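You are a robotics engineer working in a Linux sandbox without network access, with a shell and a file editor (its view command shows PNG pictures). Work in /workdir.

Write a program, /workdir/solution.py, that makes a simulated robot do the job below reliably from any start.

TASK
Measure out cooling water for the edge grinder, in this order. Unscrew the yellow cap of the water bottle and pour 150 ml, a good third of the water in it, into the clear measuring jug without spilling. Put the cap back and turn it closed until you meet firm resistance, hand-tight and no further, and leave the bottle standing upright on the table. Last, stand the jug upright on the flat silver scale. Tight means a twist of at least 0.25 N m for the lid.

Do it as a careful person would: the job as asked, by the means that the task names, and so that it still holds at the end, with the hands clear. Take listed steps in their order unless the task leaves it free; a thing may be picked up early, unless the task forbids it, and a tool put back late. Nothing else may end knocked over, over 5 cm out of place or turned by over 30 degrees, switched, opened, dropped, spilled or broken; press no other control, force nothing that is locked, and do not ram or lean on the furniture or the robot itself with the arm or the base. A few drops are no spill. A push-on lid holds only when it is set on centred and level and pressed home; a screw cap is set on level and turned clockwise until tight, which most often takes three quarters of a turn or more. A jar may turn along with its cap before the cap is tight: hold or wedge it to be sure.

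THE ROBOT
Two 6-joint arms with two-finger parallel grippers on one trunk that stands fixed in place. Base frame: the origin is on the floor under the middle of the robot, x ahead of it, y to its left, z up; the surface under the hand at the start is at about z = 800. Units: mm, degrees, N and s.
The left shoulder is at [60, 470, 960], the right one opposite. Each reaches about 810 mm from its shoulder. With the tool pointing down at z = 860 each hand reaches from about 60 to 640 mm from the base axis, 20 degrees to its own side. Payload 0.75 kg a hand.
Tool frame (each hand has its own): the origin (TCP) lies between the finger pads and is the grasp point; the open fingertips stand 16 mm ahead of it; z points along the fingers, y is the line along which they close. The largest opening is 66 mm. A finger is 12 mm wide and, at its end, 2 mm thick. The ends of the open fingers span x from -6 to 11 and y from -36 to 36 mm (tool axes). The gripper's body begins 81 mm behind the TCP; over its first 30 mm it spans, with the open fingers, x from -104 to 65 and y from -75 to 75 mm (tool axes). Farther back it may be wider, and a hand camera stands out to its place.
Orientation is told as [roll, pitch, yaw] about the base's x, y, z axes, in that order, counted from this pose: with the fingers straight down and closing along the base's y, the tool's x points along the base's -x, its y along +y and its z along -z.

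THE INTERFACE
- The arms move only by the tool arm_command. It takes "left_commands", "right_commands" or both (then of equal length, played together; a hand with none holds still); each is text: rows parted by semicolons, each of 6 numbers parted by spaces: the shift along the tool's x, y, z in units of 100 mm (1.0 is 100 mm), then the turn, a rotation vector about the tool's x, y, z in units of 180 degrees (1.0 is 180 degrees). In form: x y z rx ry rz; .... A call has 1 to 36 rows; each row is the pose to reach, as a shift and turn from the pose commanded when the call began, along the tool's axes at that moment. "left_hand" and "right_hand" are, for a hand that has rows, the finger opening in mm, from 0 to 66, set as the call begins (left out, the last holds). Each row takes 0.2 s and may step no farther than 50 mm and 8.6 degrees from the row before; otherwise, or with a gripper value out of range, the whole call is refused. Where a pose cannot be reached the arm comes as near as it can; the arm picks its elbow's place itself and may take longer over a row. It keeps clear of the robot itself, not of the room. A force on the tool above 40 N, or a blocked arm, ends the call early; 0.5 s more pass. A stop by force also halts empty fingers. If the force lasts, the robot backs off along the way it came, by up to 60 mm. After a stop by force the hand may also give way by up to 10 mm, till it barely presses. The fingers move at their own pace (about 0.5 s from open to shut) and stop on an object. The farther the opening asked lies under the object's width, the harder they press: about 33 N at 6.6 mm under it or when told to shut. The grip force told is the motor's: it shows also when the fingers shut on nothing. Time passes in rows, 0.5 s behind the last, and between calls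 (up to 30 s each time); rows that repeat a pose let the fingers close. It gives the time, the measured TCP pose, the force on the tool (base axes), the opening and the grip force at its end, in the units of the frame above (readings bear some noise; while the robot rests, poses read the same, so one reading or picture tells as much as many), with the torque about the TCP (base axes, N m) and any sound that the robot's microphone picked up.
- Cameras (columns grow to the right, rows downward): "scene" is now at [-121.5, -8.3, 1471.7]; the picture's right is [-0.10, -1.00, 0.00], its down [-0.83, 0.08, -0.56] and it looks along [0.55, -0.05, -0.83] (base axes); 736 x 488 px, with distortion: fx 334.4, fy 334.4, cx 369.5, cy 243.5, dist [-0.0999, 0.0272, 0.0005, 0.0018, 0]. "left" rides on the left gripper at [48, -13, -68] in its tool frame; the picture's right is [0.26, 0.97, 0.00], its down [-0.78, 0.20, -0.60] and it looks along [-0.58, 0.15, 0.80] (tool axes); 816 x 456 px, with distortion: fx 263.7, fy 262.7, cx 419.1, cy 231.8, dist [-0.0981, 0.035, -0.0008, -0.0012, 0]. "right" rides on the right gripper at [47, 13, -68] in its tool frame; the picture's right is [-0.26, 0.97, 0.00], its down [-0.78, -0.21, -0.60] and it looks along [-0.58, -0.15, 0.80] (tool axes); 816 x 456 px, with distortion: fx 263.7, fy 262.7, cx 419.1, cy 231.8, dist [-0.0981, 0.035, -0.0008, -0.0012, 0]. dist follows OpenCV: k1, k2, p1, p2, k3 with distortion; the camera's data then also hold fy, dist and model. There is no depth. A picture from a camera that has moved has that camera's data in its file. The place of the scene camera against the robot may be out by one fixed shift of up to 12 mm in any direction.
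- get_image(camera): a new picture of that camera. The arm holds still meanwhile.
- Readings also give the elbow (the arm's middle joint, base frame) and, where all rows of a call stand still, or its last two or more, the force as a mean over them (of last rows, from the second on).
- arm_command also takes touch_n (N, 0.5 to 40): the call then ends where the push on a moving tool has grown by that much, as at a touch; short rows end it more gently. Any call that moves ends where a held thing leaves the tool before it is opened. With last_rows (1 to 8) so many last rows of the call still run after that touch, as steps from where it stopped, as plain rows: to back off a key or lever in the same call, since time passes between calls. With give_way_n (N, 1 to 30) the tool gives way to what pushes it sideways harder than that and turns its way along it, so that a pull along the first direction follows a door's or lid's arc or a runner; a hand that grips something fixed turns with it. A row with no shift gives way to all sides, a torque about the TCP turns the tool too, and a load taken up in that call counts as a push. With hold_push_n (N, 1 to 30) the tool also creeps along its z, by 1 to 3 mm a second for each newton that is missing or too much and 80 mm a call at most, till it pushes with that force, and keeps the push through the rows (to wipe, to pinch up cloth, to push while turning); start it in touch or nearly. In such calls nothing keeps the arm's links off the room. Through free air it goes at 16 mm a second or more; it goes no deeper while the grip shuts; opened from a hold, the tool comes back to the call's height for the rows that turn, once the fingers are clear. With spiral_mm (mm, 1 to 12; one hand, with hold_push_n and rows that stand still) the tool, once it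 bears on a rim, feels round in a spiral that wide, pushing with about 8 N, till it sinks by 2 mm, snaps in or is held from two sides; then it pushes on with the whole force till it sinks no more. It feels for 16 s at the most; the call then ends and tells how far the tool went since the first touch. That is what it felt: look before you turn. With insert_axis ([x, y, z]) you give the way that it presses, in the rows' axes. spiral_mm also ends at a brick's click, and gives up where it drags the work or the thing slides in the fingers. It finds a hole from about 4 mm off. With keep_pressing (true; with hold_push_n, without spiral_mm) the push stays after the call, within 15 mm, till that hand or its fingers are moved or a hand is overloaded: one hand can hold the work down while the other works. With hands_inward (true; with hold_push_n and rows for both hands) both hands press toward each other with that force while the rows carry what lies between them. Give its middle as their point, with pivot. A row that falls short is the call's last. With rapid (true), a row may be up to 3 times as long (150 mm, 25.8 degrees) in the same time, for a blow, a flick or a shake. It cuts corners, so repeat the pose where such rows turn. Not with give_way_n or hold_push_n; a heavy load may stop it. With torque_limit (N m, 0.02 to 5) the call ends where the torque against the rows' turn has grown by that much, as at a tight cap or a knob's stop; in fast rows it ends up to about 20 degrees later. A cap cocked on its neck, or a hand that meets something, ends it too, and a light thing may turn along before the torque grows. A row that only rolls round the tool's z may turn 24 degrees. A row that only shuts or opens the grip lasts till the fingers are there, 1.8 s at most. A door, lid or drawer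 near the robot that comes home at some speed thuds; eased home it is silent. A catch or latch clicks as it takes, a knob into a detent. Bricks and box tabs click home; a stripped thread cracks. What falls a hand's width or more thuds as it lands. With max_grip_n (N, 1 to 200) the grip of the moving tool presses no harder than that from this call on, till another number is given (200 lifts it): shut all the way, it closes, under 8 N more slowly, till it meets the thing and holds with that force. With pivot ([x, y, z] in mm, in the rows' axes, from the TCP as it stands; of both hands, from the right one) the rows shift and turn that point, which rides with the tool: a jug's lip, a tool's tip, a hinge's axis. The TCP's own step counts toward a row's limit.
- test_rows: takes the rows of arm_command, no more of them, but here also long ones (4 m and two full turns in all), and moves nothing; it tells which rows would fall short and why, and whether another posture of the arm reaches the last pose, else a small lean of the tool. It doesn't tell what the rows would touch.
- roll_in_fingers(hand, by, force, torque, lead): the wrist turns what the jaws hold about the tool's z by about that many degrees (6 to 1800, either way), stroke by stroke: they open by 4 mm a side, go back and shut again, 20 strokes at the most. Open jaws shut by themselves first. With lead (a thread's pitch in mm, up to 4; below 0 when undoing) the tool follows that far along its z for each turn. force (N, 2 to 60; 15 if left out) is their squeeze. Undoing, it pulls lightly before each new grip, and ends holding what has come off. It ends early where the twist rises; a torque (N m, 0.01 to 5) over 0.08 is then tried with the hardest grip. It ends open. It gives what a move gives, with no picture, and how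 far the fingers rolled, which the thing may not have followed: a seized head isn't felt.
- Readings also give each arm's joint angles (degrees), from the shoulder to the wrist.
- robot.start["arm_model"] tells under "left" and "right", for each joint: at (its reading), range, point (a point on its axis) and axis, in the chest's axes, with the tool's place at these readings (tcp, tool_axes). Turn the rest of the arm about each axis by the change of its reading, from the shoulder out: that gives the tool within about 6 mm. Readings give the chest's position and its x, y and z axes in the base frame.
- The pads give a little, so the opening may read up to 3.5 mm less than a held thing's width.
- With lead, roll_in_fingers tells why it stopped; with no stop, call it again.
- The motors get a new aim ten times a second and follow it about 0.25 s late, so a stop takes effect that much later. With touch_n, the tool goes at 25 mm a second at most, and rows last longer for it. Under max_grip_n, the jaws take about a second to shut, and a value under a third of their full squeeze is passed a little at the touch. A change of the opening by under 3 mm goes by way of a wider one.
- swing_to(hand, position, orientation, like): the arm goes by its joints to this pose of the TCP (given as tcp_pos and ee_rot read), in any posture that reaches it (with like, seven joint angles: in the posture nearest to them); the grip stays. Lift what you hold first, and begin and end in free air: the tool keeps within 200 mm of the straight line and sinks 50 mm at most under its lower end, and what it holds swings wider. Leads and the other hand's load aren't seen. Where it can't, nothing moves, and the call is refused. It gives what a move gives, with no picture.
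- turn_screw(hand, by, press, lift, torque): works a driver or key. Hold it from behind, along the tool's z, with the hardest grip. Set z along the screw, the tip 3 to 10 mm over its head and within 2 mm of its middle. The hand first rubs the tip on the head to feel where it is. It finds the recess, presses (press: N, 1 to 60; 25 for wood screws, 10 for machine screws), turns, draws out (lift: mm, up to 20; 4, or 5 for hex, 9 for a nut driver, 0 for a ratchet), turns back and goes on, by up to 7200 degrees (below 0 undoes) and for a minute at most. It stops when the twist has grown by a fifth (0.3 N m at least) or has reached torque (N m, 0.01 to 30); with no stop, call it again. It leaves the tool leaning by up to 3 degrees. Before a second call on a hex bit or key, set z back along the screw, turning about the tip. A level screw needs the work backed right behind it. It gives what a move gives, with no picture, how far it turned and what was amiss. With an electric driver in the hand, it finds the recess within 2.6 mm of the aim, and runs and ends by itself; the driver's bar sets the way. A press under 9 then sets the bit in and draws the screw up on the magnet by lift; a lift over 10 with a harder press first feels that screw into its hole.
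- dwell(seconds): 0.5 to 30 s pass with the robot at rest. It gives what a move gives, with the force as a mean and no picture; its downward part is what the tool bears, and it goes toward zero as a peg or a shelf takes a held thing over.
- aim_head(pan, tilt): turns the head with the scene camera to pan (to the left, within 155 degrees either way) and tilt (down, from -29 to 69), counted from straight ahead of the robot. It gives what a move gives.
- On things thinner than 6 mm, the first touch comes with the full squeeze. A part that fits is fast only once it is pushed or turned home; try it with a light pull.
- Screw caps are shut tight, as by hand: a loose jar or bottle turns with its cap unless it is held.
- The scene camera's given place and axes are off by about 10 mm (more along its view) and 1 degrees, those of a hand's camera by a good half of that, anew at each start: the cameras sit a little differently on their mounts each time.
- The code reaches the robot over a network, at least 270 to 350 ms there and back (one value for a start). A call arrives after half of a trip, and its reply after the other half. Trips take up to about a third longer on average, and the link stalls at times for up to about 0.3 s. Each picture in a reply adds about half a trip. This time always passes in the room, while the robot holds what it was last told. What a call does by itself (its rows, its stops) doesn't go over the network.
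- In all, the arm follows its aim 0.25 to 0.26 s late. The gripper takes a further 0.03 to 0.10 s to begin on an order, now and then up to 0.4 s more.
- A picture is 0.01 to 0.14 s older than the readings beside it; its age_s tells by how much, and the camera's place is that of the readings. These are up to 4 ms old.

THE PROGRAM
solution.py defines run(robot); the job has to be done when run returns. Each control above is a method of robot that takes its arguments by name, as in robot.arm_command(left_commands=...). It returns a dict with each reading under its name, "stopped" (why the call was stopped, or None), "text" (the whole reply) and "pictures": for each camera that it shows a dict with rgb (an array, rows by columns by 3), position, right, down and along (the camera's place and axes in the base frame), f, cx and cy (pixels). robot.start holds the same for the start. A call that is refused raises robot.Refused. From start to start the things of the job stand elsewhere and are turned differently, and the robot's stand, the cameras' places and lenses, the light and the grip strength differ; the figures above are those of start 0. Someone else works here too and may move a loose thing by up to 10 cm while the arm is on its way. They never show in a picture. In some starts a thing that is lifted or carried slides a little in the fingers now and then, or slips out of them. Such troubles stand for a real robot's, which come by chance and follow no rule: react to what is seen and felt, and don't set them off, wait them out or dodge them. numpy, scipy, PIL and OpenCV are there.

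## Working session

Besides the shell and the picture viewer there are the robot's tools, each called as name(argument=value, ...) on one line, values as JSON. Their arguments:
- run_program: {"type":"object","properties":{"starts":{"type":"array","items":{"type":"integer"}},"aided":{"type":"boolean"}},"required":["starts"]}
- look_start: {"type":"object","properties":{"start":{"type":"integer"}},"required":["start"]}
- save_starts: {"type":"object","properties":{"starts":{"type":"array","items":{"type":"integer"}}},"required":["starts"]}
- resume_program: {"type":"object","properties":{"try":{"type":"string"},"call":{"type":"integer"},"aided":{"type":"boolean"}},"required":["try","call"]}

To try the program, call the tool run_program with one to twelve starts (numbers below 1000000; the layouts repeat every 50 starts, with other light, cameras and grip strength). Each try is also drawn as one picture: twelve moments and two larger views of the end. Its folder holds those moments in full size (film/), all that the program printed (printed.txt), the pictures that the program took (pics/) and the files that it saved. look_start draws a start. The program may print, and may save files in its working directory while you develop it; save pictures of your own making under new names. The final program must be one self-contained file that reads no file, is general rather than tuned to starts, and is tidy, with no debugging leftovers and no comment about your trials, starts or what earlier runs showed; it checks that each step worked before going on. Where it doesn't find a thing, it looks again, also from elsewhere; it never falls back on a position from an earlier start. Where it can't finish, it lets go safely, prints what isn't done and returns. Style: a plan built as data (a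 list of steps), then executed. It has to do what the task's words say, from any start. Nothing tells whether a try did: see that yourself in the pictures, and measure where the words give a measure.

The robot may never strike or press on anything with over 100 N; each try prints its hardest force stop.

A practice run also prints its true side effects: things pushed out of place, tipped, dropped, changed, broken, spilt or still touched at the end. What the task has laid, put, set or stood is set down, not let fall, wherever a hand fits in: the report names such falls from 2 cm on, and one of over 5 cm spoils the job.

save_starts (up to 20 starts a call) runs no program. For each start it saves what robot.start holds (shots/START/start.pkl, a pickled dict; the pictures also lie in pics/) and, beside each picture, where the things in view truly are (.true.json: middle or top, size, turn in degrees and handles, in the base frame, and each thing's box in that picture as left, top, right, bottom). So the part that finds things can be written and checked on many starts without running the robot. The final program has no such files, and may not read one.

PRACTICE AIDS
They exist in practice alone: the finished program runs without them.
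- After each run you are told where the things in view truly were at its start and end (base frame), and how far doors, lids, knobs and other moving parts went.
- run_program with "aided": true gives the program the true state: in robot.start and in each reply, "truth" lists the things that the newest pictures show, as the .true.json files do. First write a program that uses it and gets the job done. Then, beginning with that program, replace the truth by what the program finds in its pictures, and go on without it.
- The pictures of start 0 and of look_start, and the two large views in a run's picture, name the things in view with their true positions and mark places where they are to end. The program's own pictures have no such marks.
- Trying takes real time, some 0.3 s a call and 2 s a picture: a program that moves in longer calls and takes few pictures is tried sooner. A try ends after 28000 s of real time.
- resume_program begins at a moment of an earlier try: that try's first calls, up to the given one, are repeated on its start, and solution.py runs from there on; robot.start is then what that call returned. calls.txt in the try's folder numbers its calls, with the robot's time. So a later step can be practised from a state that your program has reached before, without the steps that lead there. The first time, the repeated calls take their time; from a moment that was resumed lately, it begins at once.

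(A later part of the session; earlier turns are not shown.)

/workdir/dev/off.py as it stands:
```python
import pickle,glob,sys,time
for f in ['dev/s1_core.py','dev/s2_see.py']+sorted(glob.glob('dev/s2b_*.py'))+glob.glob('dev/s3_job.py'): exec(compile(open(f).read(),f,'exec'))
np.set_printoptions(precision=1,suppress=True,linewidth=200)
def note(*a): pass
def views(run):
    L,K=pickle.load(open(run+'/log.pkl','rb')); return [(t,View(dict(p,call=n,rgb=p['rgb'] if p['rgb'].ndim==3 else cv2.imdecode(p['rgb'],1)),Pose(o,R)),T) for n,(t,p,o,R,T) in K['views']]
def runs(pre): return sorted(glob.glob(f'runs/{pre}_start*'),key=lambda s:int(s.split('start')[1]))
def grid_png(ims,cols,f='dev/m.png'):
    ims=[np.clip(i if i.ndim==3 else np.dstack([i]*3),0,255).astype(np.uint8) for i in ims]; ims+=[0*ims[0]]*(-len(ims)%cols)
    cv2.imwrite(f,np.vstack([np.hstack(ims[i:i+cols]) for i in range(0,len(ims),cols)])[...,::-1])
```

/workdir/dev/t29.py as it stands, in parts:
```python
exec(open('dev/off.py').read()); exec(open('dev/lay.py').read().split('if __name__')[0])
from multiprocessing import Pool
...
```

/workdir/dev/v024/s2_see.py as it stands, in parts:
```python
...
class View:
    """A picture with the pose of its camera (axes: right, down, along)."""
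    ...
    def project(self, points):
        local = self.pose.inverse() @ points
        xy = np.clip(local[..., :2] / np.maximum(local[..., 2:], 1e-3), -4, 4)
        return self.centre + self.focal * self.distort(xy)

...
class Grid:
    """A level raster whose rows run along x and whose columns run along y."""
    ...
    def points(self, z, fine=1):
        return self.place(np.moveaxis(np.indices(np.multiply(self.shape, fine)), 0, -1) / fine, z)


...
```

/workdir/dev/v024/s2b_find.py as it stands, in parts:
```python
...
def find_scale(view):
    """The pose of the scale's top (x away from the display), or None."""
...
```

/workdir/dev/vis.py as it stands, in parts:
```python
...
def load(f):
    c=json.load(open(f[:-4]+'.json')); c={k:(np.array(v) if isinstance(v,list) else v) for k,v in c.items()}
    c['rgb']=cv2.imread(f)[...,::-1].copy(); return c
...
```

run_program(starts=[28,29,30,31,32,33,34,35,36,37])

```text
start 28: the program ran to its end; ended at 397 s after 158 calls; force stops 0; side effects: none; picture: runs/024_start28/film.png
truly, at the start (base frame, mm): water bottle middle [348.0, 191.0, 906.0], turned -72.0 degrees; measuring jug middle [541.0, 89.0, 872.0], turned -10.0 degrees; bench scale pan top [408.0, -140.0, 818.0], turned -90.0 degrees; lid middle [348.0, 191.0, 1010.0], turned -73.0 degrees; single glass square middle [258.0, -467.0, 802.0], turned -83.0 degrees; first square of the single glass strip middle [252.0, -297.0, 802.0], turned -91.0 degrees; second square of the single glass strip middle [361.0, -299.0, 802.0], turned -91.0 degrees; top square of the stack middle [625.0, 366.0, 973.0], turned -89.0 degrees; stacked glass square middle [627.0, 365.0, 968.0], turned -90.0 degrees; stacked glass square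 middle [624.0, 367.0, 963.0], turned -90.0 degrees; stacked glass square middle [624.0, 366.0, 958.0], turned -90.0 degrees; stacked glass square middle [624.0, 364.0, 953.0], turned -89.0 degrees; stacked glass square middle [624.0, 365.0, 948.0], turned -89.0 degrees; stacked glass square middle [624.0, 366.0, 943.0], turned -89.0 degrees; stacked glass square middle [622.0, 365.0, 938.0], turned -89.0 degrees; third square of the single glass strip middle [470.0, -301.0, 802.0], turned -91.0 degrees
truly, at the end (base frame, mm): water bottle middle [317.0, 153.0, 906.0], turned -80.0 degrees; measuring jug middle [419.0, -149.0, 890.0], turned -36.0 degrees; bench scale pan top [408.0, -140.0, 818.0], turned -90.0 degrees; lid middle [317.0, 153.0, 1010.0], turned -22.0 degrees; single glass square middle [258.0, -467.0, 802.0], turned -83.0 degrees; first square of the single glass strip middle [252.0, -297.0, 802.0], turned -91.0 degrees; second square of the single glass strip middle [361.0, -299.0, 802.0], turned -91.0 degrees; top square of the stack middle [625.0, 366.0, 973.0], turned -89.0 degrees; stacked glass square middle [627.0, 365.0, 968.0], turned -90.0 degrees; stacked glass square middle [624.0, 367.0, 963.0], turned -90.0 degrees; stacked glass square middle [624.0, 366.0, 958.0], turned -90.0 degrees; bench scale tare button middle [304.0, -195.0, 819.0], slid to -0.0 (shut 0.0, open 2.0); stacked glass square middle [624.0, 364.0, 953.0], turned -89.0 degrees; stacked glass square middle [624.0, 365.0, 948.0], turned -89.0 degrees; stacked glass square middle [624.0, 366.0, 943.0], turned -89.0 degrees; stacked glass square middle [622.0, 365.0, 938.0], turned -89.0 degrees
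truly, parts that move: bench scale tare button slides from 0 (shut) to 2 (open) mm: -0 at the start, -0 to -0 on the way, -0 at the end

start 29: the program ran to its end; ended at 392 s after 160 calls; force stops 0; side effects: none; picture: runs/024_start29/film.png
truly, at the start (base frame, mm): water bottle middle [333.0, 219.0, 906.0], turned 6.0 degrees; measuring jug middle [501.0, 45.0, 872.0], turned -21.0 degrees; bench scale pan top [408.0, -140.0, 818.0], turned -90.0 degrees; lid middle [333.0, 219.0, 1010.0], turned 6.0 degrees; single glass square middle [258.0, -467.0, 802.0], turned -83.0 degrees; first square of the single glass strip middle [252.0, -297.0, 802.0], turned -91.0 degrees; second square of the single glass strip middle [361.0, -299.0, 802.0], turned -91.0 degrees; top square of the stack middle [625.0, 366.0, 973.0], turned -89.0 degrees; stacked glass square middle [627.0, 365.0, 968.0], turned -90.0 degrees; stacked glass square middle [624.0, 367.0, 963.0], turned -90.0 degrees; stacked glass square middle [624.0, 366.0, 958.0], turned -90.0 degrees; stacked glass square middle [624.0, 364.0, 953.0], turned -89.0 degrees; stacked glass square middle [624.0, 365.0, 948.0], turned -89.0 degrees; third square of the single glass strip middle [470.0, -301.0, 802.0], turned -91.0 degrees; stacked glass square middle [624.0, 366.0, 943.0], turned -89.0 degrees; stacked glass square middle [622.0, 365.0, 938.0], turned -89.0 degrees
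truly, at the end (base frame, mm): water bottle middle [336.0, 218.0, 906.0], turned 7.0 degrees; measuring jug middle [420.0, -143.0, 890.0], turned -35.0 degrees; bench scale pan top [408.0, -140.0, 818.0], turned -90.0 degrees; lid middle [336.0, 218.0, 1010.0], turned 61.0 degrees; single glass square middle [258.0, -467.0, 802.0], turned -83.0 degrees; first square of the single glass strip middle [252.0, -297.0, 802.0], turned -91.0 degrees; second square of the single glass strip middle [361.0, -299.0, 802.0], turned -91.0 degrees; top square of the stack middle [625.0, 366.0, 973.0], turned -89.0 degrees; stacked glass square middle [627.0, 365.0, 968.0], turned -90.0 degrees; stacked glass square middle [624.0, 367.0, 963.0], turned -90.0 degrees; stacked glass square middle [624.0, 366.0, 958.0], turned -90.0 degrees; bench scale tare button middle [304.0, -195.0, 819.0], slid to -0.0 (shut 0.0, open 2.0); stacked glass square middle [624.0, 364.0, 953.0], turned -89.0 degrees; stacked glass square middle [624.0, 365.0, 948.0], turned -89.0 degrees; stacked glass square middle [624.0, 366.0, 943.0], turned -89.0 degrees; stacked glass square middle [622.0, 365.0, 938.0], turned -89.0 degrees
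truly, parts that move: bench scale tare button slides from 0 (shut) to 2 (open) mm: -0 at the start, -0 to -0 on the way, -0 at the end

start 30: the program ran to its end; ended at 439 s after 178 calls; force stops 0; side effects: none; picture: runs/024_start30/film.png
truly, at the start (base frame, mm): water bottle middle [422.0, 148.0, 906.0], turned -75.0 degrees; measuring jug middle [475.0, 20.0, 872.0], turned 0.0 degrees; bench scale pan top [408.0, -140.0, 818.0], turned -90.0 degrees; lid middle [422.0, 148.0, 1010.0], turned -75.0 degrees; bench scale tare button middle [304.0, -195.0, 819.0], slid to -0.0 (shut 0.0, open 2.0); bench scale middle [390.0, -140.0, 809.0], turned -90.0 degrees; first square of the single glass strip middle [252.0, -297.0, 802.0], turned -91.0 degrees; second square of the single glass strip middle [361.0, -299.0, 802.0], turned -91.0 degrees
truly, at the end (base frame, mm): water bottle middle [404.0, 205.0, 906.0], turned -74.0 degrees; measuring jug middle [420.0, -133.0, 890.0], turned 8.0 degrees; bench scale pan top [408.0, -140.0, 818.0], turned -90.0 degrees; lid middle [404.0, 205.0, 1010.0], turned -27.0 degrees; single glass square middle [258.0, -467.0, 802.0], turned -83.0 degrees; first square of the single glass strip middle [252.0, -297.0, 802.0], turned -91.0 degrees; second square of the single glass strip middle [361.0, -299.0, 802.0], turned -91.0 degrees; top square of the stack middle [625.0, 365.0, 973.0], turned -89.0 degrees; stacked glass square middle [627.0, 365.0, 968.0], turned -90.0 degrees; stacked glass square middle [624.0, 367.0, 963.0], turned -90.0 degrees; stacked glass square middle [624.0, 366.0, 958.0], turned -90.0 degrees; stacked glass square middle [624.0, 364.0, 953.0], turned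 -89.0 degrees; stacked glass square middle [624.0, 365.0, 948.0], turned -89.0 degrees; stacked glass square middle [624.0, 365.0, 943.0], turned -89.0 degrees; bench scale tare button middle [304.0, -195.0, 819.0], slid to -0.0 (shut 0.0, open 2.0); stacked glass square middle [622.0, 365.0, 938.0], turned -89.0 degrees
truly, parts that move: bench scale tare button slides from 0 (shut) to 2 (open) mm: -0 at the start, -0 to -0 on the way, -0 at the end

start 31: the program ran to its end; ended at 412 s after 165 calls; force stops 0; side effects: none; picture: runs/024_start31/film.png
truly, at the start (base frame, mm): water bottle middle [345.0, 174.0, 906.0], turned 159.0 degrees; measuring jug middle [578.0, 116.0, 872.0], turned 114.0 degrees; bench scale pan top [408.0, -90.0, 818.0], turned -90.0 degrees; lid middle [345.0, 174.0, 1010.0], turned 158.0 degrees; single glass square middle [258.0, -417.0, 802.0], turned -83.0 degrees; top square of the stack middle [625.0, 416.0, 973.0], turned -89.0 degrees; stacked glass square middle [627.0, 415.0, 968.0], turned -90.0 degrees; stacked glass square middle [624.0, 417.0, 963.0], turned -90.0 degrees; stacked glass square middle [624.0, 416.0, 958.0], turned -90.0 degrees; stacked glass square middle [624.0, 414.0, 953.0], turned -89.0 degrees; stacked glass square middle [624.0, 415.0, 948.0], turned -89.0 degrees; stacked glass square middle [624.0, 416.0, 943.0], turned -89.0 degrees; stacked glass square middle [622.0, 415.0, 938.0], turned -89.0 degrees; stacked glass square middle [623.0, 416.0, 933.0], turned -89.0 degrees; tenth square from the top of the stack middle [623.0, 416.0, 928.0], turned -89.0 degrees; stacked glass square middle [622.0, 415.0, 923.0], turned -89.0 degrees
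truly, at the end (base frame, mm): water bottle middle [347.0, 174.0, 906.0], turned 158.0 degrees; measuring jug middle [416.0, -78.0, 890.0], turned 71.0 degrees; bench scale pan top [408.0, -90.0, 818.0], turned -90.0 degrees; lid middle [347.0, 174.0, 1010.0], turned -145.0 degrees; single glass square middle [258.0, -417.0, 802.0], turned -83.0 degrees; top square of the stack middle [625.0, 416.0, 973.0], turned -89.0 degrees; stacked glass square middle [627.0, 415.0, 968.0], turned -90.0 degrees; stacked glass square middle [624.0, 417.0, 963.0], turned -90.0 degrees; stacked glass square middle [624.0, 416.0, 958.0], turned -90.0 degrees; stacked glass square middle [624.0, 414.0, 953.0], turned -89.0 degrees; first square of the single glass strip middle [252.0, -247.0, 802.0], turned -91.0 degrees; stacked glass square middle [624.0, 415.0, 948.0], turned -89.0 degrees; stacked glass square middle [624.0, 416.0, 943.0], turned -89.0 degrees; stacked glass square middle [622.0, 415.0, 938.0], turned -89.0 degrees; second square of the single glass strip middle [361.0, -249.0, 802.0], turned -91.0 degrees; stacked glass square middle [623.0, 416.0, 933.0], turned -89.0 degrees
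truly, parts that move: bench scale tare button slides from 0 (shut) to 2 (open) mm: -0 at the start, -0 to -0 on the way, -0 at the end

start 32: the program ran to its end; ended at 409 s after 167 calls; force stops 0; side effects: none; picture: runs/024_start32/film.png
truly, at the start (base frame, mm): water bottle middle [464.0, 162.0, 906.0], turned 36.0 degrees; measuring jug middle [404.0, 35.0, 872.0], turned -176.0 degrees; bench scale pan top [408.0, -140.0, 818.0], turned -90.0 degrees; lid middle [464.0, 162.0, 1010.0], turned 36.0 degrees; single glass square middle [258.0, -467.0, 802.0], turned -83.0 degrees; first square of the single glass strip middle [252.0, -297.0, 802.0], turned -91.0 degrees; second square of the single glass strip middle [361.0, -299.0, 802.0], turned -91.0 degrees; top square of the stack middle [625.0, 366.0, 973.0], turned -89.0 degrees; stacked glass square middle [627.0, 365.0, 968.0], turned -90.0 degrees; stacked glass square middle [624.0, 367.0, 963.0], turned -90.0 degrees; stacked glass square middle [624.0, 366.0, 958.0], turned -90.0 degrees; stacked glass square middle [624.0, 364.0, 953.0], turned -89.0 degrees; stacked glass square middle [624.0, 365.0, 948.0], turned -89.0 degrees; stacked glass square middle [624.0, 366.0, 943.0], turned -89.0 degrees; stacked glass square middle [622.0, 365.0, 938.0], turned -89.0 degrees; stacked glass square middle [623.0, 366.0, 933.0], turned -89.0 degrees
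truly, at the end (base frame, mm): water bottle middle [459.0, 222.0, 906.0], turned 41.0 degrees; measuring jug middle [394.0, -148.0, 890.0], turned -148.0 degrees; bench scale pan top [408.0, -140.0, 818.0], turned -90.0 degrees; lid middle [459.0, 222.0, 1010.0], turned 97.0 degrees; single glass square middle [258.0, -467.0, 802.0], turned -83.0 degrees; first square of the single glass strip middle [252.0, -297.0, 802.0], turned -91.0 degrees; second square of the single glass strip middle [361.0, -299.0, 802.0], turned -91.0 degrees; top square of the stack middle [625.0, 366.0, 973.0], turned -89.0 degrees; stacked glass square middle [627.0, 365.0, 968.0], turned -90.0 degrees; stacked glass square middle [624.0, 367.0, 963.0], turned -90.0 degrees; stacked glass square middle [624.0, 366.0, 958.0], turned -90.0 degrees; stacked glass square middle [624.0, 364.0, 953.0], turned -89.0 degrees; stacked glass square middle [624.0, 365.0, 948.0], turned -89.0 degrees; bench scale tare button middle [304.0, -195.0, 819.0], slid to -0.0 (shut 0.0, open 2.0); stacked glass square middle [624.0, 366.0, 943.0], turned -89.0 degrees; stacked glass square middle [622.0, 365.0, 938.0], turned -89.0 degrees
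truly, parts that move: bench scale tare button slides from 0 (shut) to 2 (open) mm: -0 at the start, -0 to -0 on the way, -0 at the end

start 33: the program ran to its end; ended at 419 s after 169 calls; force stops 0; side effects: none; picture: runs/024_start33/film.png
truly, at the start (base frame, mm): water bottle middle [351.0, 154.0, 906.0], turned 26.0 degrees; measuring jug middle [541.0, 25.0, 872.0], turned -163.0 degrees; bench scale pan top [408.0, -190.0, 818.0], turned -90.0 degrees; lid middle [351.0, 154.0, 1010.0], turned 26.0 degrees; single glass square middle [258.0, -517.0, 802.0], turned -83.0 degrees; first square of the single glass strip middle [252.0, -347.0, 802.0], turned -91.0 degrees; second square of the single glass strip middle [361.0, -349.0, 802.0], turned -91.0 degrees; top square of the stack middle [625.0, 316.0, 973.0], turned -89.0 degrees; stacked glass square middle [627.0, 315.0, 968.0], turned -90.0 degrees; stacked glass square middle [624.0, 317.0, 963.0], turned -90.0 degrees; stacked glass square middle [624.0, 316.0, 958.0], turned -90.0 degrees; stacked glass square middle [624.0, 314.0, 953.0], turned -89.0 degrees; stacked glass square middle [624.0, 315.0, 948.0], turned -89.0 degrees; stacked glass square middle [624.0, 316.0, 943.0], turned -89.0 degrees; stacked glass square middle [622.0, 315.0, 938.0], turned -89.0 degrees; stacked glass square middle [623.0, 316.0, 933.0], turned -89.0 degrees
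truly, at the end (base frame, mm): water bottle middle [284.0, 215.0, 906.0], turned 4.0 degrees; measuring jug middle [386.0, -160.0, 890.0], turned 141.0 degrees; bench scale pan top [408.0, -190.0, 818.0], turned -90.0 degrees; lid middle [284.0, 215.0, 1010.0], turned 64.0 degrees; first square of the single glass strip middle [252.0, -347.0, 802.0], turned -91.0 degrees; second square of the single glass strip middle [361.0, -349.0, 802.0], turned -91.0 degrees; bench scale tare button middle [304.0, -245.0, 819.0], slid to -0.0 (shut 0.0, open 2.0); single glass square middle [258.0, -517.0, 802.0], turned -83.0 degrees; top square of the stack middle [625.0, 316.0, 973.0], turned -89.0 degrees; stacked glass square middle [627.0, 315.0, 968.0], turned -90.0 degrees; stacked glass square middle [624.0, 317.0, 963.0], turned -90.0 degrees; third square of the single glass strip middle [470.0, -351.0, 802.0], turned -91.0 degrees; stacked glass square middle [624.0, 316.0, 958.0], turned -90.0 degrees; stacked glass square middle [624.0, 314.0, 953.0], turned -89.0 degrees; stacked glass square middle [624.0, 315.0, 948.0], turned -89.0 degrees; stacked glass square middle [624.0, 316.0, 943.0], turned -89.0 degrees
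truly, parts that move: bench scale tare button slides from 0 (shut) to 2 (open) mm: -0 at the start, -0 to -0 on the way, -0 at the end

start 34: the program ran to its end; ended at 410 s after 162 calls; force stops 0; side effects: none; picture: runs/024_start34/film.png
truly, at the start (base frame, mm): water bottle middle [518.0, 149.0, 906.0], turned -172.0 degrees; measuring jug middle [379.0, -9.0, 872.0], turned 163.0 degrees; bench scale pan top [458.0, -190.0, 818.0], turned -90.0 degrees; lid middle [518.0, 149.0, 1010.0], turned -172.0 degrees; bench scale tare button middle [354.0, -245.0, 819.0], slid to -0.0 (shut 0.0, open 2.0); bench scale middle [440.0, -190.0, 809.0], turned -90.0 degrees; first square of the single glass strip middle [302.0, -347.0, 802.0], turned -91.0 degrees
truly, at the end (base frame, mm): water bottle middle [522.0, 149.0, 906.0], turned -172.0 degrees; measuring jug middle [439.0, -193.0, 890.0], turned 176.0 degrees; bench scale pan top [458.0, -190.0, 818.0], turned -90.0 degrees; first square of the single glass strip middle [302.0, -347.0, 802.0], turned -91.0 degrees; lid middle [522.0, 149.0, 1010.0], turned -111.0 degrees; single glass square middle [308.0, -517.0, 802.0], turned -83.0 degrees; bench scale tare button middle [354.0, -245.0, 819.0], slid to -0.0 (shut 0.0, open 2.0); second square of the single glass strip middle [411.0, -349.0, 802.0], turned -91.0 degrees
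truly, parts that move: bench scale tare button slides from 0 (shut) to 2 (open) mm: -0 at the start, -0 to -0 on the way, -0 at the end

start 35: the program ran to its end; ended at 474 s after 187 calls; force stops 0; side effects: none; picture: runs/024_start35/film.png
truly, at the start (base frame, mm): water bottle middle [422.0, 167.0, 906.0], turned 2.0 degrees; measuring jug middle [591.0, 101.0, 872.0], turned 24.0 degrees; bench scale pan top [408.0, -140.0, 818.0], turned -90.0 degrees; lid middle [422.0, 167.0, 1010.0], turned 2.0 degrees; single glass square middle [258.0, -467.0, 802.0], turned -83.0 degrees; first square of the single glass strip middle [252.0, -297.0, 802.0], turned -91.0 degrees; second square of the single glass strip middle [361.0, -299.0, 802.0], turned -91.0 degrees; top square of the stack middle [625.0, 366.0, 973.0], turned -89.0 degrees; stacked glass square middle [627.0, 365.0, 968.0], turned -90.0 degrees; stacked glass square middle [624.0, 367.0, 963.0], turned -90.0 degrees; stacked glass square middle [624.0, 366.0, 958.0], turned -90.0 degrees; stacked glass square middle [624.0, 364.0, 953.0], turned -89.0 degrees; stacked glass square middle [624.0, 365.0, 948.0], turned -89.0 degrees; stacked glass square middle [624.0, 366.0, 943.0], turned -89.0 degrees; stacked glass square middle [622.0, 365.0, 938.0], turned -89.0 degrees; third square of the single glass strip middle [470.0, -301.0, 802.0], turned -91.0 degrees
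truly, at the end (base frame, mm): water bottle middle [397.0, 220.0, 906.0], turned 3.0 degrees; measuring jug middle [419.0, -147.0, 890.0], turned -31.0 degrees; bench scale pan top [408.0, -140.0, 818.0], turned -90.0 degrees; lid middle [397.0, 220.0, 1010.0], turned 69.0 degrees; single glass square middle [258.0, -467.0, 802.0], turned -83.0 degrees; first square of the single glass strip middle [252.0, -297.0, 802.0], turned -91.0 degrees; second square of the single glass strip middle [361.0, -299.0, 802.0], turned -91.0 degrees; top square of the stack middle [625.0, 366.0, 973.0], turned -89.0 degrees; stacked glass square middle [627.0, 365.0, 968.0], turned -90.0 degrees; stacked glass square middle [624.0, 367.0, 963.0], turned -90.0 degrees; stacked glass square middle [624.0, 366.0, 958.0], turned -90.0 degrees; stacked glass square middle [624.0, 364.0, 953.0], turned -89.0 degrees; stacked glass square middle [624.0, 365.0, 948.0], turned -89.0 degrees; bench scale tare button middle [304.0, -195.0, 819.0], slid to -0.0 (shut 0.0, open 2.0); stacked glass square middle [624.0, 366.0, 943.0], turned -89.0 degrees; stacked glass square middle [622.0, 365.0, 938.0], turned -89.0 degrees
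truly, parts that move: bench scale tare button slides from 0 (shut) to 2 (open) mm: -0 at the start, -0 to -0 on the way, -0 at the end
Trouble: the left arm was stopped (stopped in row 12 (left hand): the held thing left the tool; the commanded pose is now the measured one).

start 36: the program ran to its end; ended at 465 s after 187 calls; force stops 0; side effects: none; picture: runs/024_start36/film.png
truly, at the start (base frame, mm): water bottle middle [355.0, 173.0, 906.0], turned -102.0 degrees; measuring jug middle [555.0, 20.0, 872.0], turned 117.0 degrees; bench scale pan top [408.0, -190.0, 818.0], turned -90.0 degrees; lid middle [355.0, 173.0, 1010.0], turned -102.0 degrees; bench scale tare button middle [304.0, -245.0, 819.0], slid to -0.0 (shut 0.0, open 2.0); bench scale middle [390.0, -190.0, 809.0], turned -90.0 degrees; top square of the stack middle [625.0, 316.0, 973.0], turned -89.0 degrees; stacked glass square middle [627.0, 315.0, 968.0], turned -90.0 degrees; stacked glass square middle [624.0, 317.0, 963.0], turned -90.0 degrees; stacked glass square middle [624.0, 316.0, 958.0], turned -90.0 degrees; stacked glass square middle [624.0, 314.0, 953.0], turned -89.0 degrees; stacked glass square middle [624.0, 315.0, 948.0], turned -89.0 degrees; stacked glass square middle [624.0, 316.0, 943.0], turned -89.0 degrees; stacked glass square middle [622.0, 315.0, 938.0], turned -89.0 degrees; stacked glass square middle [623.0, 316.0, 933.0], turned -89.0 degrees; tenth square from the top of the stack middle [623.0, 316.0, 928.0], turned -89.0 degrees
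truly, at the end (base frame, mm): water bottle middle [340.0, 219.0, 906.0], turned -99.0 degrees; measuring jug middle [406.0, -179.0, 890.0], turned 89.0 degrees; lid middle [340.0, 219.0, 1010.0], turned -39.0 degrees; first square of the single glass strip middle [252.0, -347.0, 802.0], turned -91.0 degrees; second square of the single glass strip middle [361.0, -349.0, 802.0], turned -91.0 degrees; single glass square middle [258.0, -517.0, 802.0], turned -83.0 degrees; bench scale tare button middle [304.0, -245.0, 819.0], slid to -0.0 (shut 0.0, open 2.0); top square of the stack middle [625.0, 316.0, 973.0], turned -89.0 degrees; stacked glass square middle [627.0, 315.0, 968.0], turned -90.0 degrees; stacked glass square middle [624.0, 317.0, 963.0], turned -90.0 degrees; stacked glass square middle [624.0, 316.0, 958.0], turned -90.0 degrees; stacked glass square middle [624.0, 314.0, 953.0], turned -89.0 degrees; stacked glass square middle [624.0, 315.0, 948.0], turned -89.0 degrees; third square of the single glass strip middle [470.0, -351.0, 802.0], turned -91.0 degrees; stacked glass square middle [624.0, 316.0, 943.0], turned -89.0 degrees; stacked glass square middle [622.0, 315.0, 938.0], turned -89.0 degrees
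truly, parts that move: bench scale tare button slides from 0 (shut) to 2 (open) mm: -0 at the start, -0 to -0 on the way, -0 at the end

start 37: the program ran to its end; ended at 437 s after 173 calls; force stops 0; side effects: none; picture: runs/024_start37/film.png
truly, at the start (base frame, mm): water bottle middle [436.0, 132.0, 906.0], turned -168.0 degrees; measuring jug middle [600.0, 89.0, 872.0], turned 169.0 degrees; bench scale pan top [458.0, -140.0, 818.0], turned -90.0 degrees; lid middle [436.0, 132.0, 1010.0], turned -168.0 degrees; single glass square middle [308.0, -467.0, 802.0], turned -83.0 degrees; first square of the single glass strip middle [302.0, -297.0, 802.0], turned -91.0 degrees; second square of the single glass strip middle [411.0, -299.0, 802.0], turned -91.0 degrees; bench scale tare button middle [354.0, -195.0, 819.0], slid to -0.0 (shut 0.0, open 2.0); third square of the single glass strip middle [520.0, -301.0, 802.0], turned -91.0 degrees
truly, at the end (base frame, mm): water bottle middle [391.0, 171.0, 906.0], turned -169.0 degrees; measuring jug middle [446.0, -126.0, 890.0], turned 138.0 degrees; bench scale pan top [458.0, -140.0, 818.0], turned -90.0 degrees; lid middle [391.0, 171.0, 1010.0], turned -116.0 degrees; single glass square middle [308.0, -467.0, 802.0], turned -83.0 degrees; first square of the single glass strip middle [302.0, -297.0, 802.0], turned -91.0 degrees; second square of the single glass strip middle [411.0, -299.0, 802.0], turned -91.0 degrees; bench scale tare button middle [354.0, -195.0, 819.0], slid to -0.0 (shut 0.0, open 2.0); top square of the stack middle [675.0, 366.0, 973.0], turned -89.0 degrees; stacked glass square middle [674.0, 367.0, 963.0], turned -90.0 degrees; stacked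 glass square middle [677.0, 365.0, 968.0], turned -90.0 degrees
truly, parts that move: bench scale tare button slides from 0 (shut) to 2 (open) mm: -0 at the start, -0 to -0 on the way, -0 at the end
```

```bash
cd /workdir; ls runs/024_start35 runs/024_start35/film; ls runs/024_start35/pics | tail -8; cut -c1-170 runs/024_start35/calls.txt | sed -n '36,62p'; tail -3 runs/024_start35/calls.txt | cut -c1-300
```

```text
runs/024_start35:
calls.txt
film
film.png
pics
printed.txt
solution.py

runs/024_start35/film:
00_0s.png
01_45s.png
02_80s.png
03_128s.png
04_178s.png
05_245s.png
06_327s.png
07_360s.png
08_363s.png
09_402s.png
10_428s.png
11_474s.png
203_left.json
203_left.png
214_scene.json
214_scene.png
215_scene.json
215_scene.png
217_right.json
217_right.png
36 76.5 s arm_command
37 79.0 s arm_command
38 79.3 s get_image
39 79.8 s get_image
40 80.3 s get_image
41 84.0 s arm_command
42 89.0 s arm_command
43 90.9 s arm_command
44 95.1 s arm_command
45 95.4 s get_image
46 96.4 s get_image
47 96.9 s get_image
48 104.3 s arm_command
49 104.6 s get_image
50 107.4 s arm_command
51 109.2 s arm_command
52 113.7 s arm_command
53 114.0 s get_image
54 120.7 s arm_command
55 121.1 s get_image
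56 123.6 s arm_command
57 126.4 s arm_command
58 128.3 s arm_command
59 131.1 s arm_command
60 139.3 s arm_command
61 141.1 s arm_command
62 144.2 s arm_command
185 469.0 s arm_command
186 469.3 s get_image
187 473.6 s arm_command
```

View /workdir/runs/024_start35/film.png

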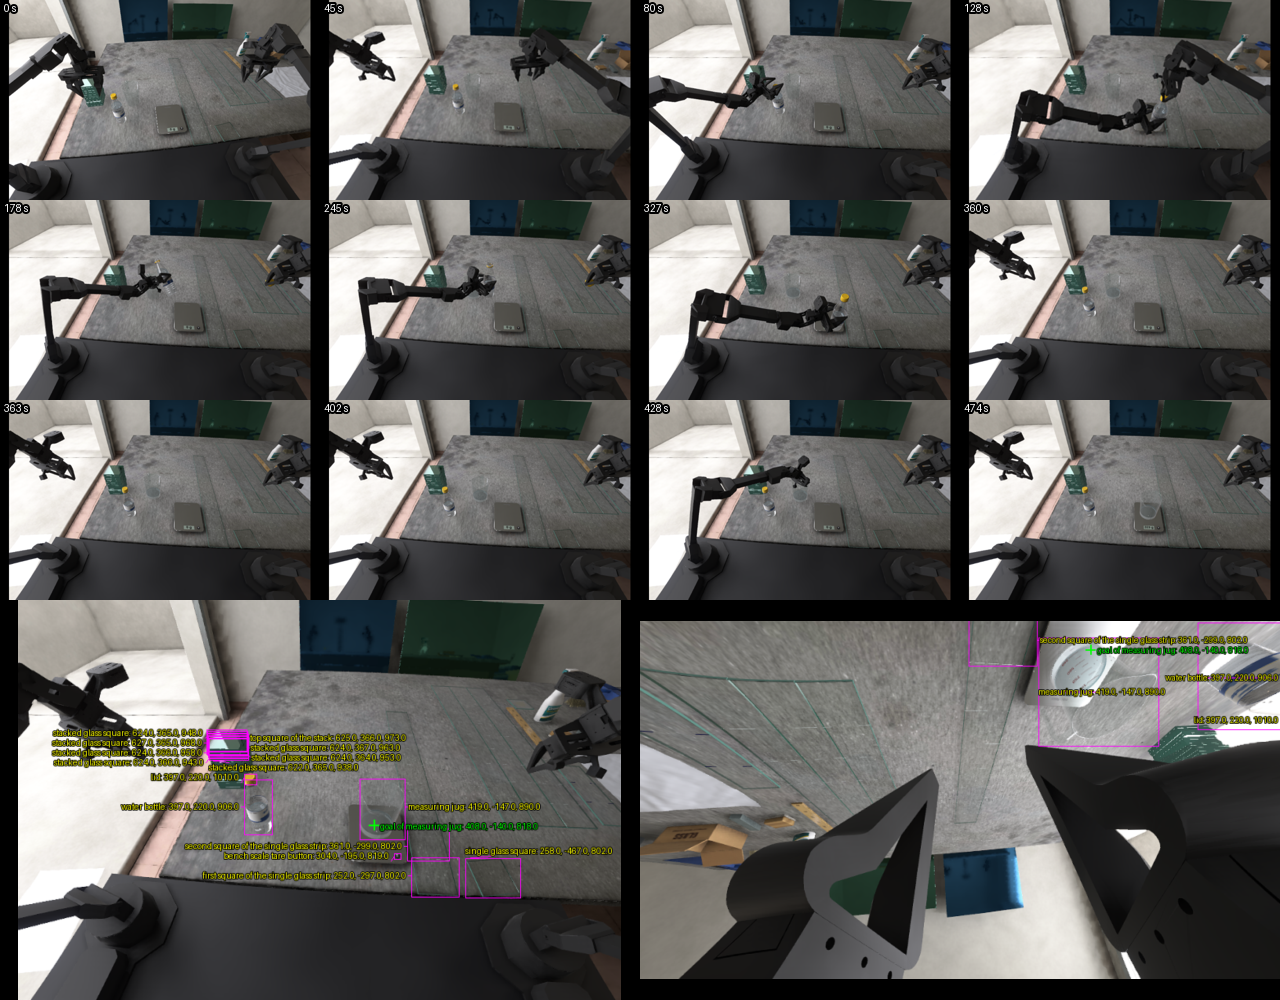

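```bash
cd /workdir && sed -n '140,176p' runs/024_start35/calls.txt | cut -c1-140 | paste -s -d'|'; cat > dev/disp2.py <<'EOF'
exec(open('dev/off.py').read())
import json
ims=[]; caps=[]
for r in runs(sys.argv[1]):
    P=sorted(glob.glob(r+'/pics/*_scene.png'))
    def V(f): return View(dict(json.load(open(f[:-3]+'json')),rgb=cv2.imread(f)[...,::-1].copy()))
    sc=next(filter(None,(find_scale(V(f)) for f in P[1:]))); v=V(P[-1]); rgb=((v.rgb.astype(float)+V(P[-2]).rgb)/2).astype(np.uint8)
    px=v.project(sc@Grid((-112,-45),(-62,45),0.4).points(0)).astype(np.float32)
    im=cv2.remap(rgb,px[...,0],px[...,1],cv2.INTER_CUBIC)[::-1,::-1]; im=(im*(240/im.max())).astype(np.uint8)
    cv2.putText(im,r[5:],(2,14),0,0.5,(255,255,0),1)
    ims.append(np.vstack([cv2.resize(rgb[170:350,260:530],(im.shape[1],150),interpolation=cv2.INTER_AREA),im]))
grid_png(ims,5)
EOF
cat runs/024_start35/pics/215_scene.json; python3 dev/disp2.py 024; wc -c runs/024*/printed.txt
```

```text
140 358.6 s get_image|141 359.8 s get_image|142 360.3 s get_image|143 360.8 s get_image|144 361.3 s get_image|145 362.6 s get_image|146 368.6 s arm_command|147 371.9 s arm_command|148 372.2 s get_image|149 372.7 s get_image|150 373.2 s get_image|151 377.9 s arm_command|152 379.7 s arm_command|153 383.8 s arm_command|154 386.9 s arm_command|155 388.0 s swing_to|156 389.8 s arm_command|157 390.9 s swing_to|158 392.7 s arm_command|159 396.9 s arm_command|160 401.9 s arm_command|161 402.2 s get_image|162 402.8 s get_image|163 408.1 s arm_command|164 408.4 s get_image|165 412.3 s arm_command|166 412.6 s get_image|167 417.7 s arm_command|168 418.0 s get_image|169 424.1 s arm_command|170 427.4 s arm_command|171 427.7 s get_image|172 428.3 s get_image|173 428.8 s get_image|174 433.5 s arm_command|175 435.3 s arm_command|176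 439.3 s arm_command
{"position": [-109.1, 5.0, 1486.3], "right": [0.0509, -0.9987, 0.0], "down": [-0.7315, -0.0373, -0.6808], "along": [0.68, 0.0347, -0.7324], "f": 327.2, "cx": 369.5, "cy": 243.5, "fy": 327.1, "dist": [-0.0999, 0.0272, 0.0005, 0.0018, 0], "model": "radial", "age_s": 0.102}  0 runs/024_start28/printed.txt
  0 runs/024_start29/printed.txt
  0 runs/024_start30/printed.txt
  0 runs/024_start31/printed.txt
  0 runs/024_start32/printed.txt
  0 runs/024_start33/printed.txt
  0 runs/024_start34/printed.txt
141 runs/024_start35/printed.txt
  0 runs/024_start36/printed.txt
  0 runs/024_start37/printed.txt
141 total
```

View /workdir/dev/m.png

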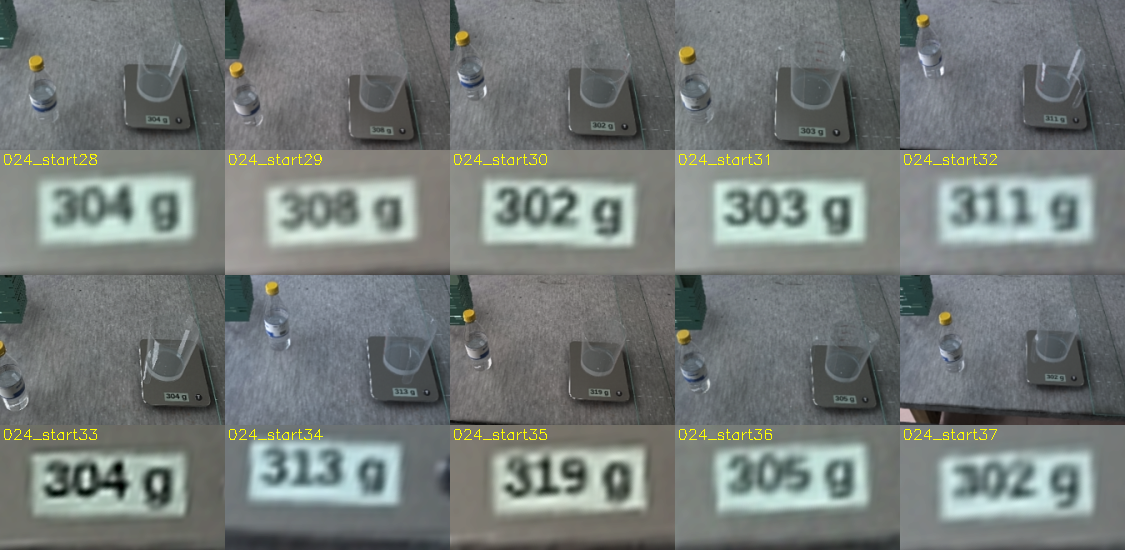

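```bash
cd /workdir; cmp solution.py dev/v024/solution.py
```

```text
(no output)
```

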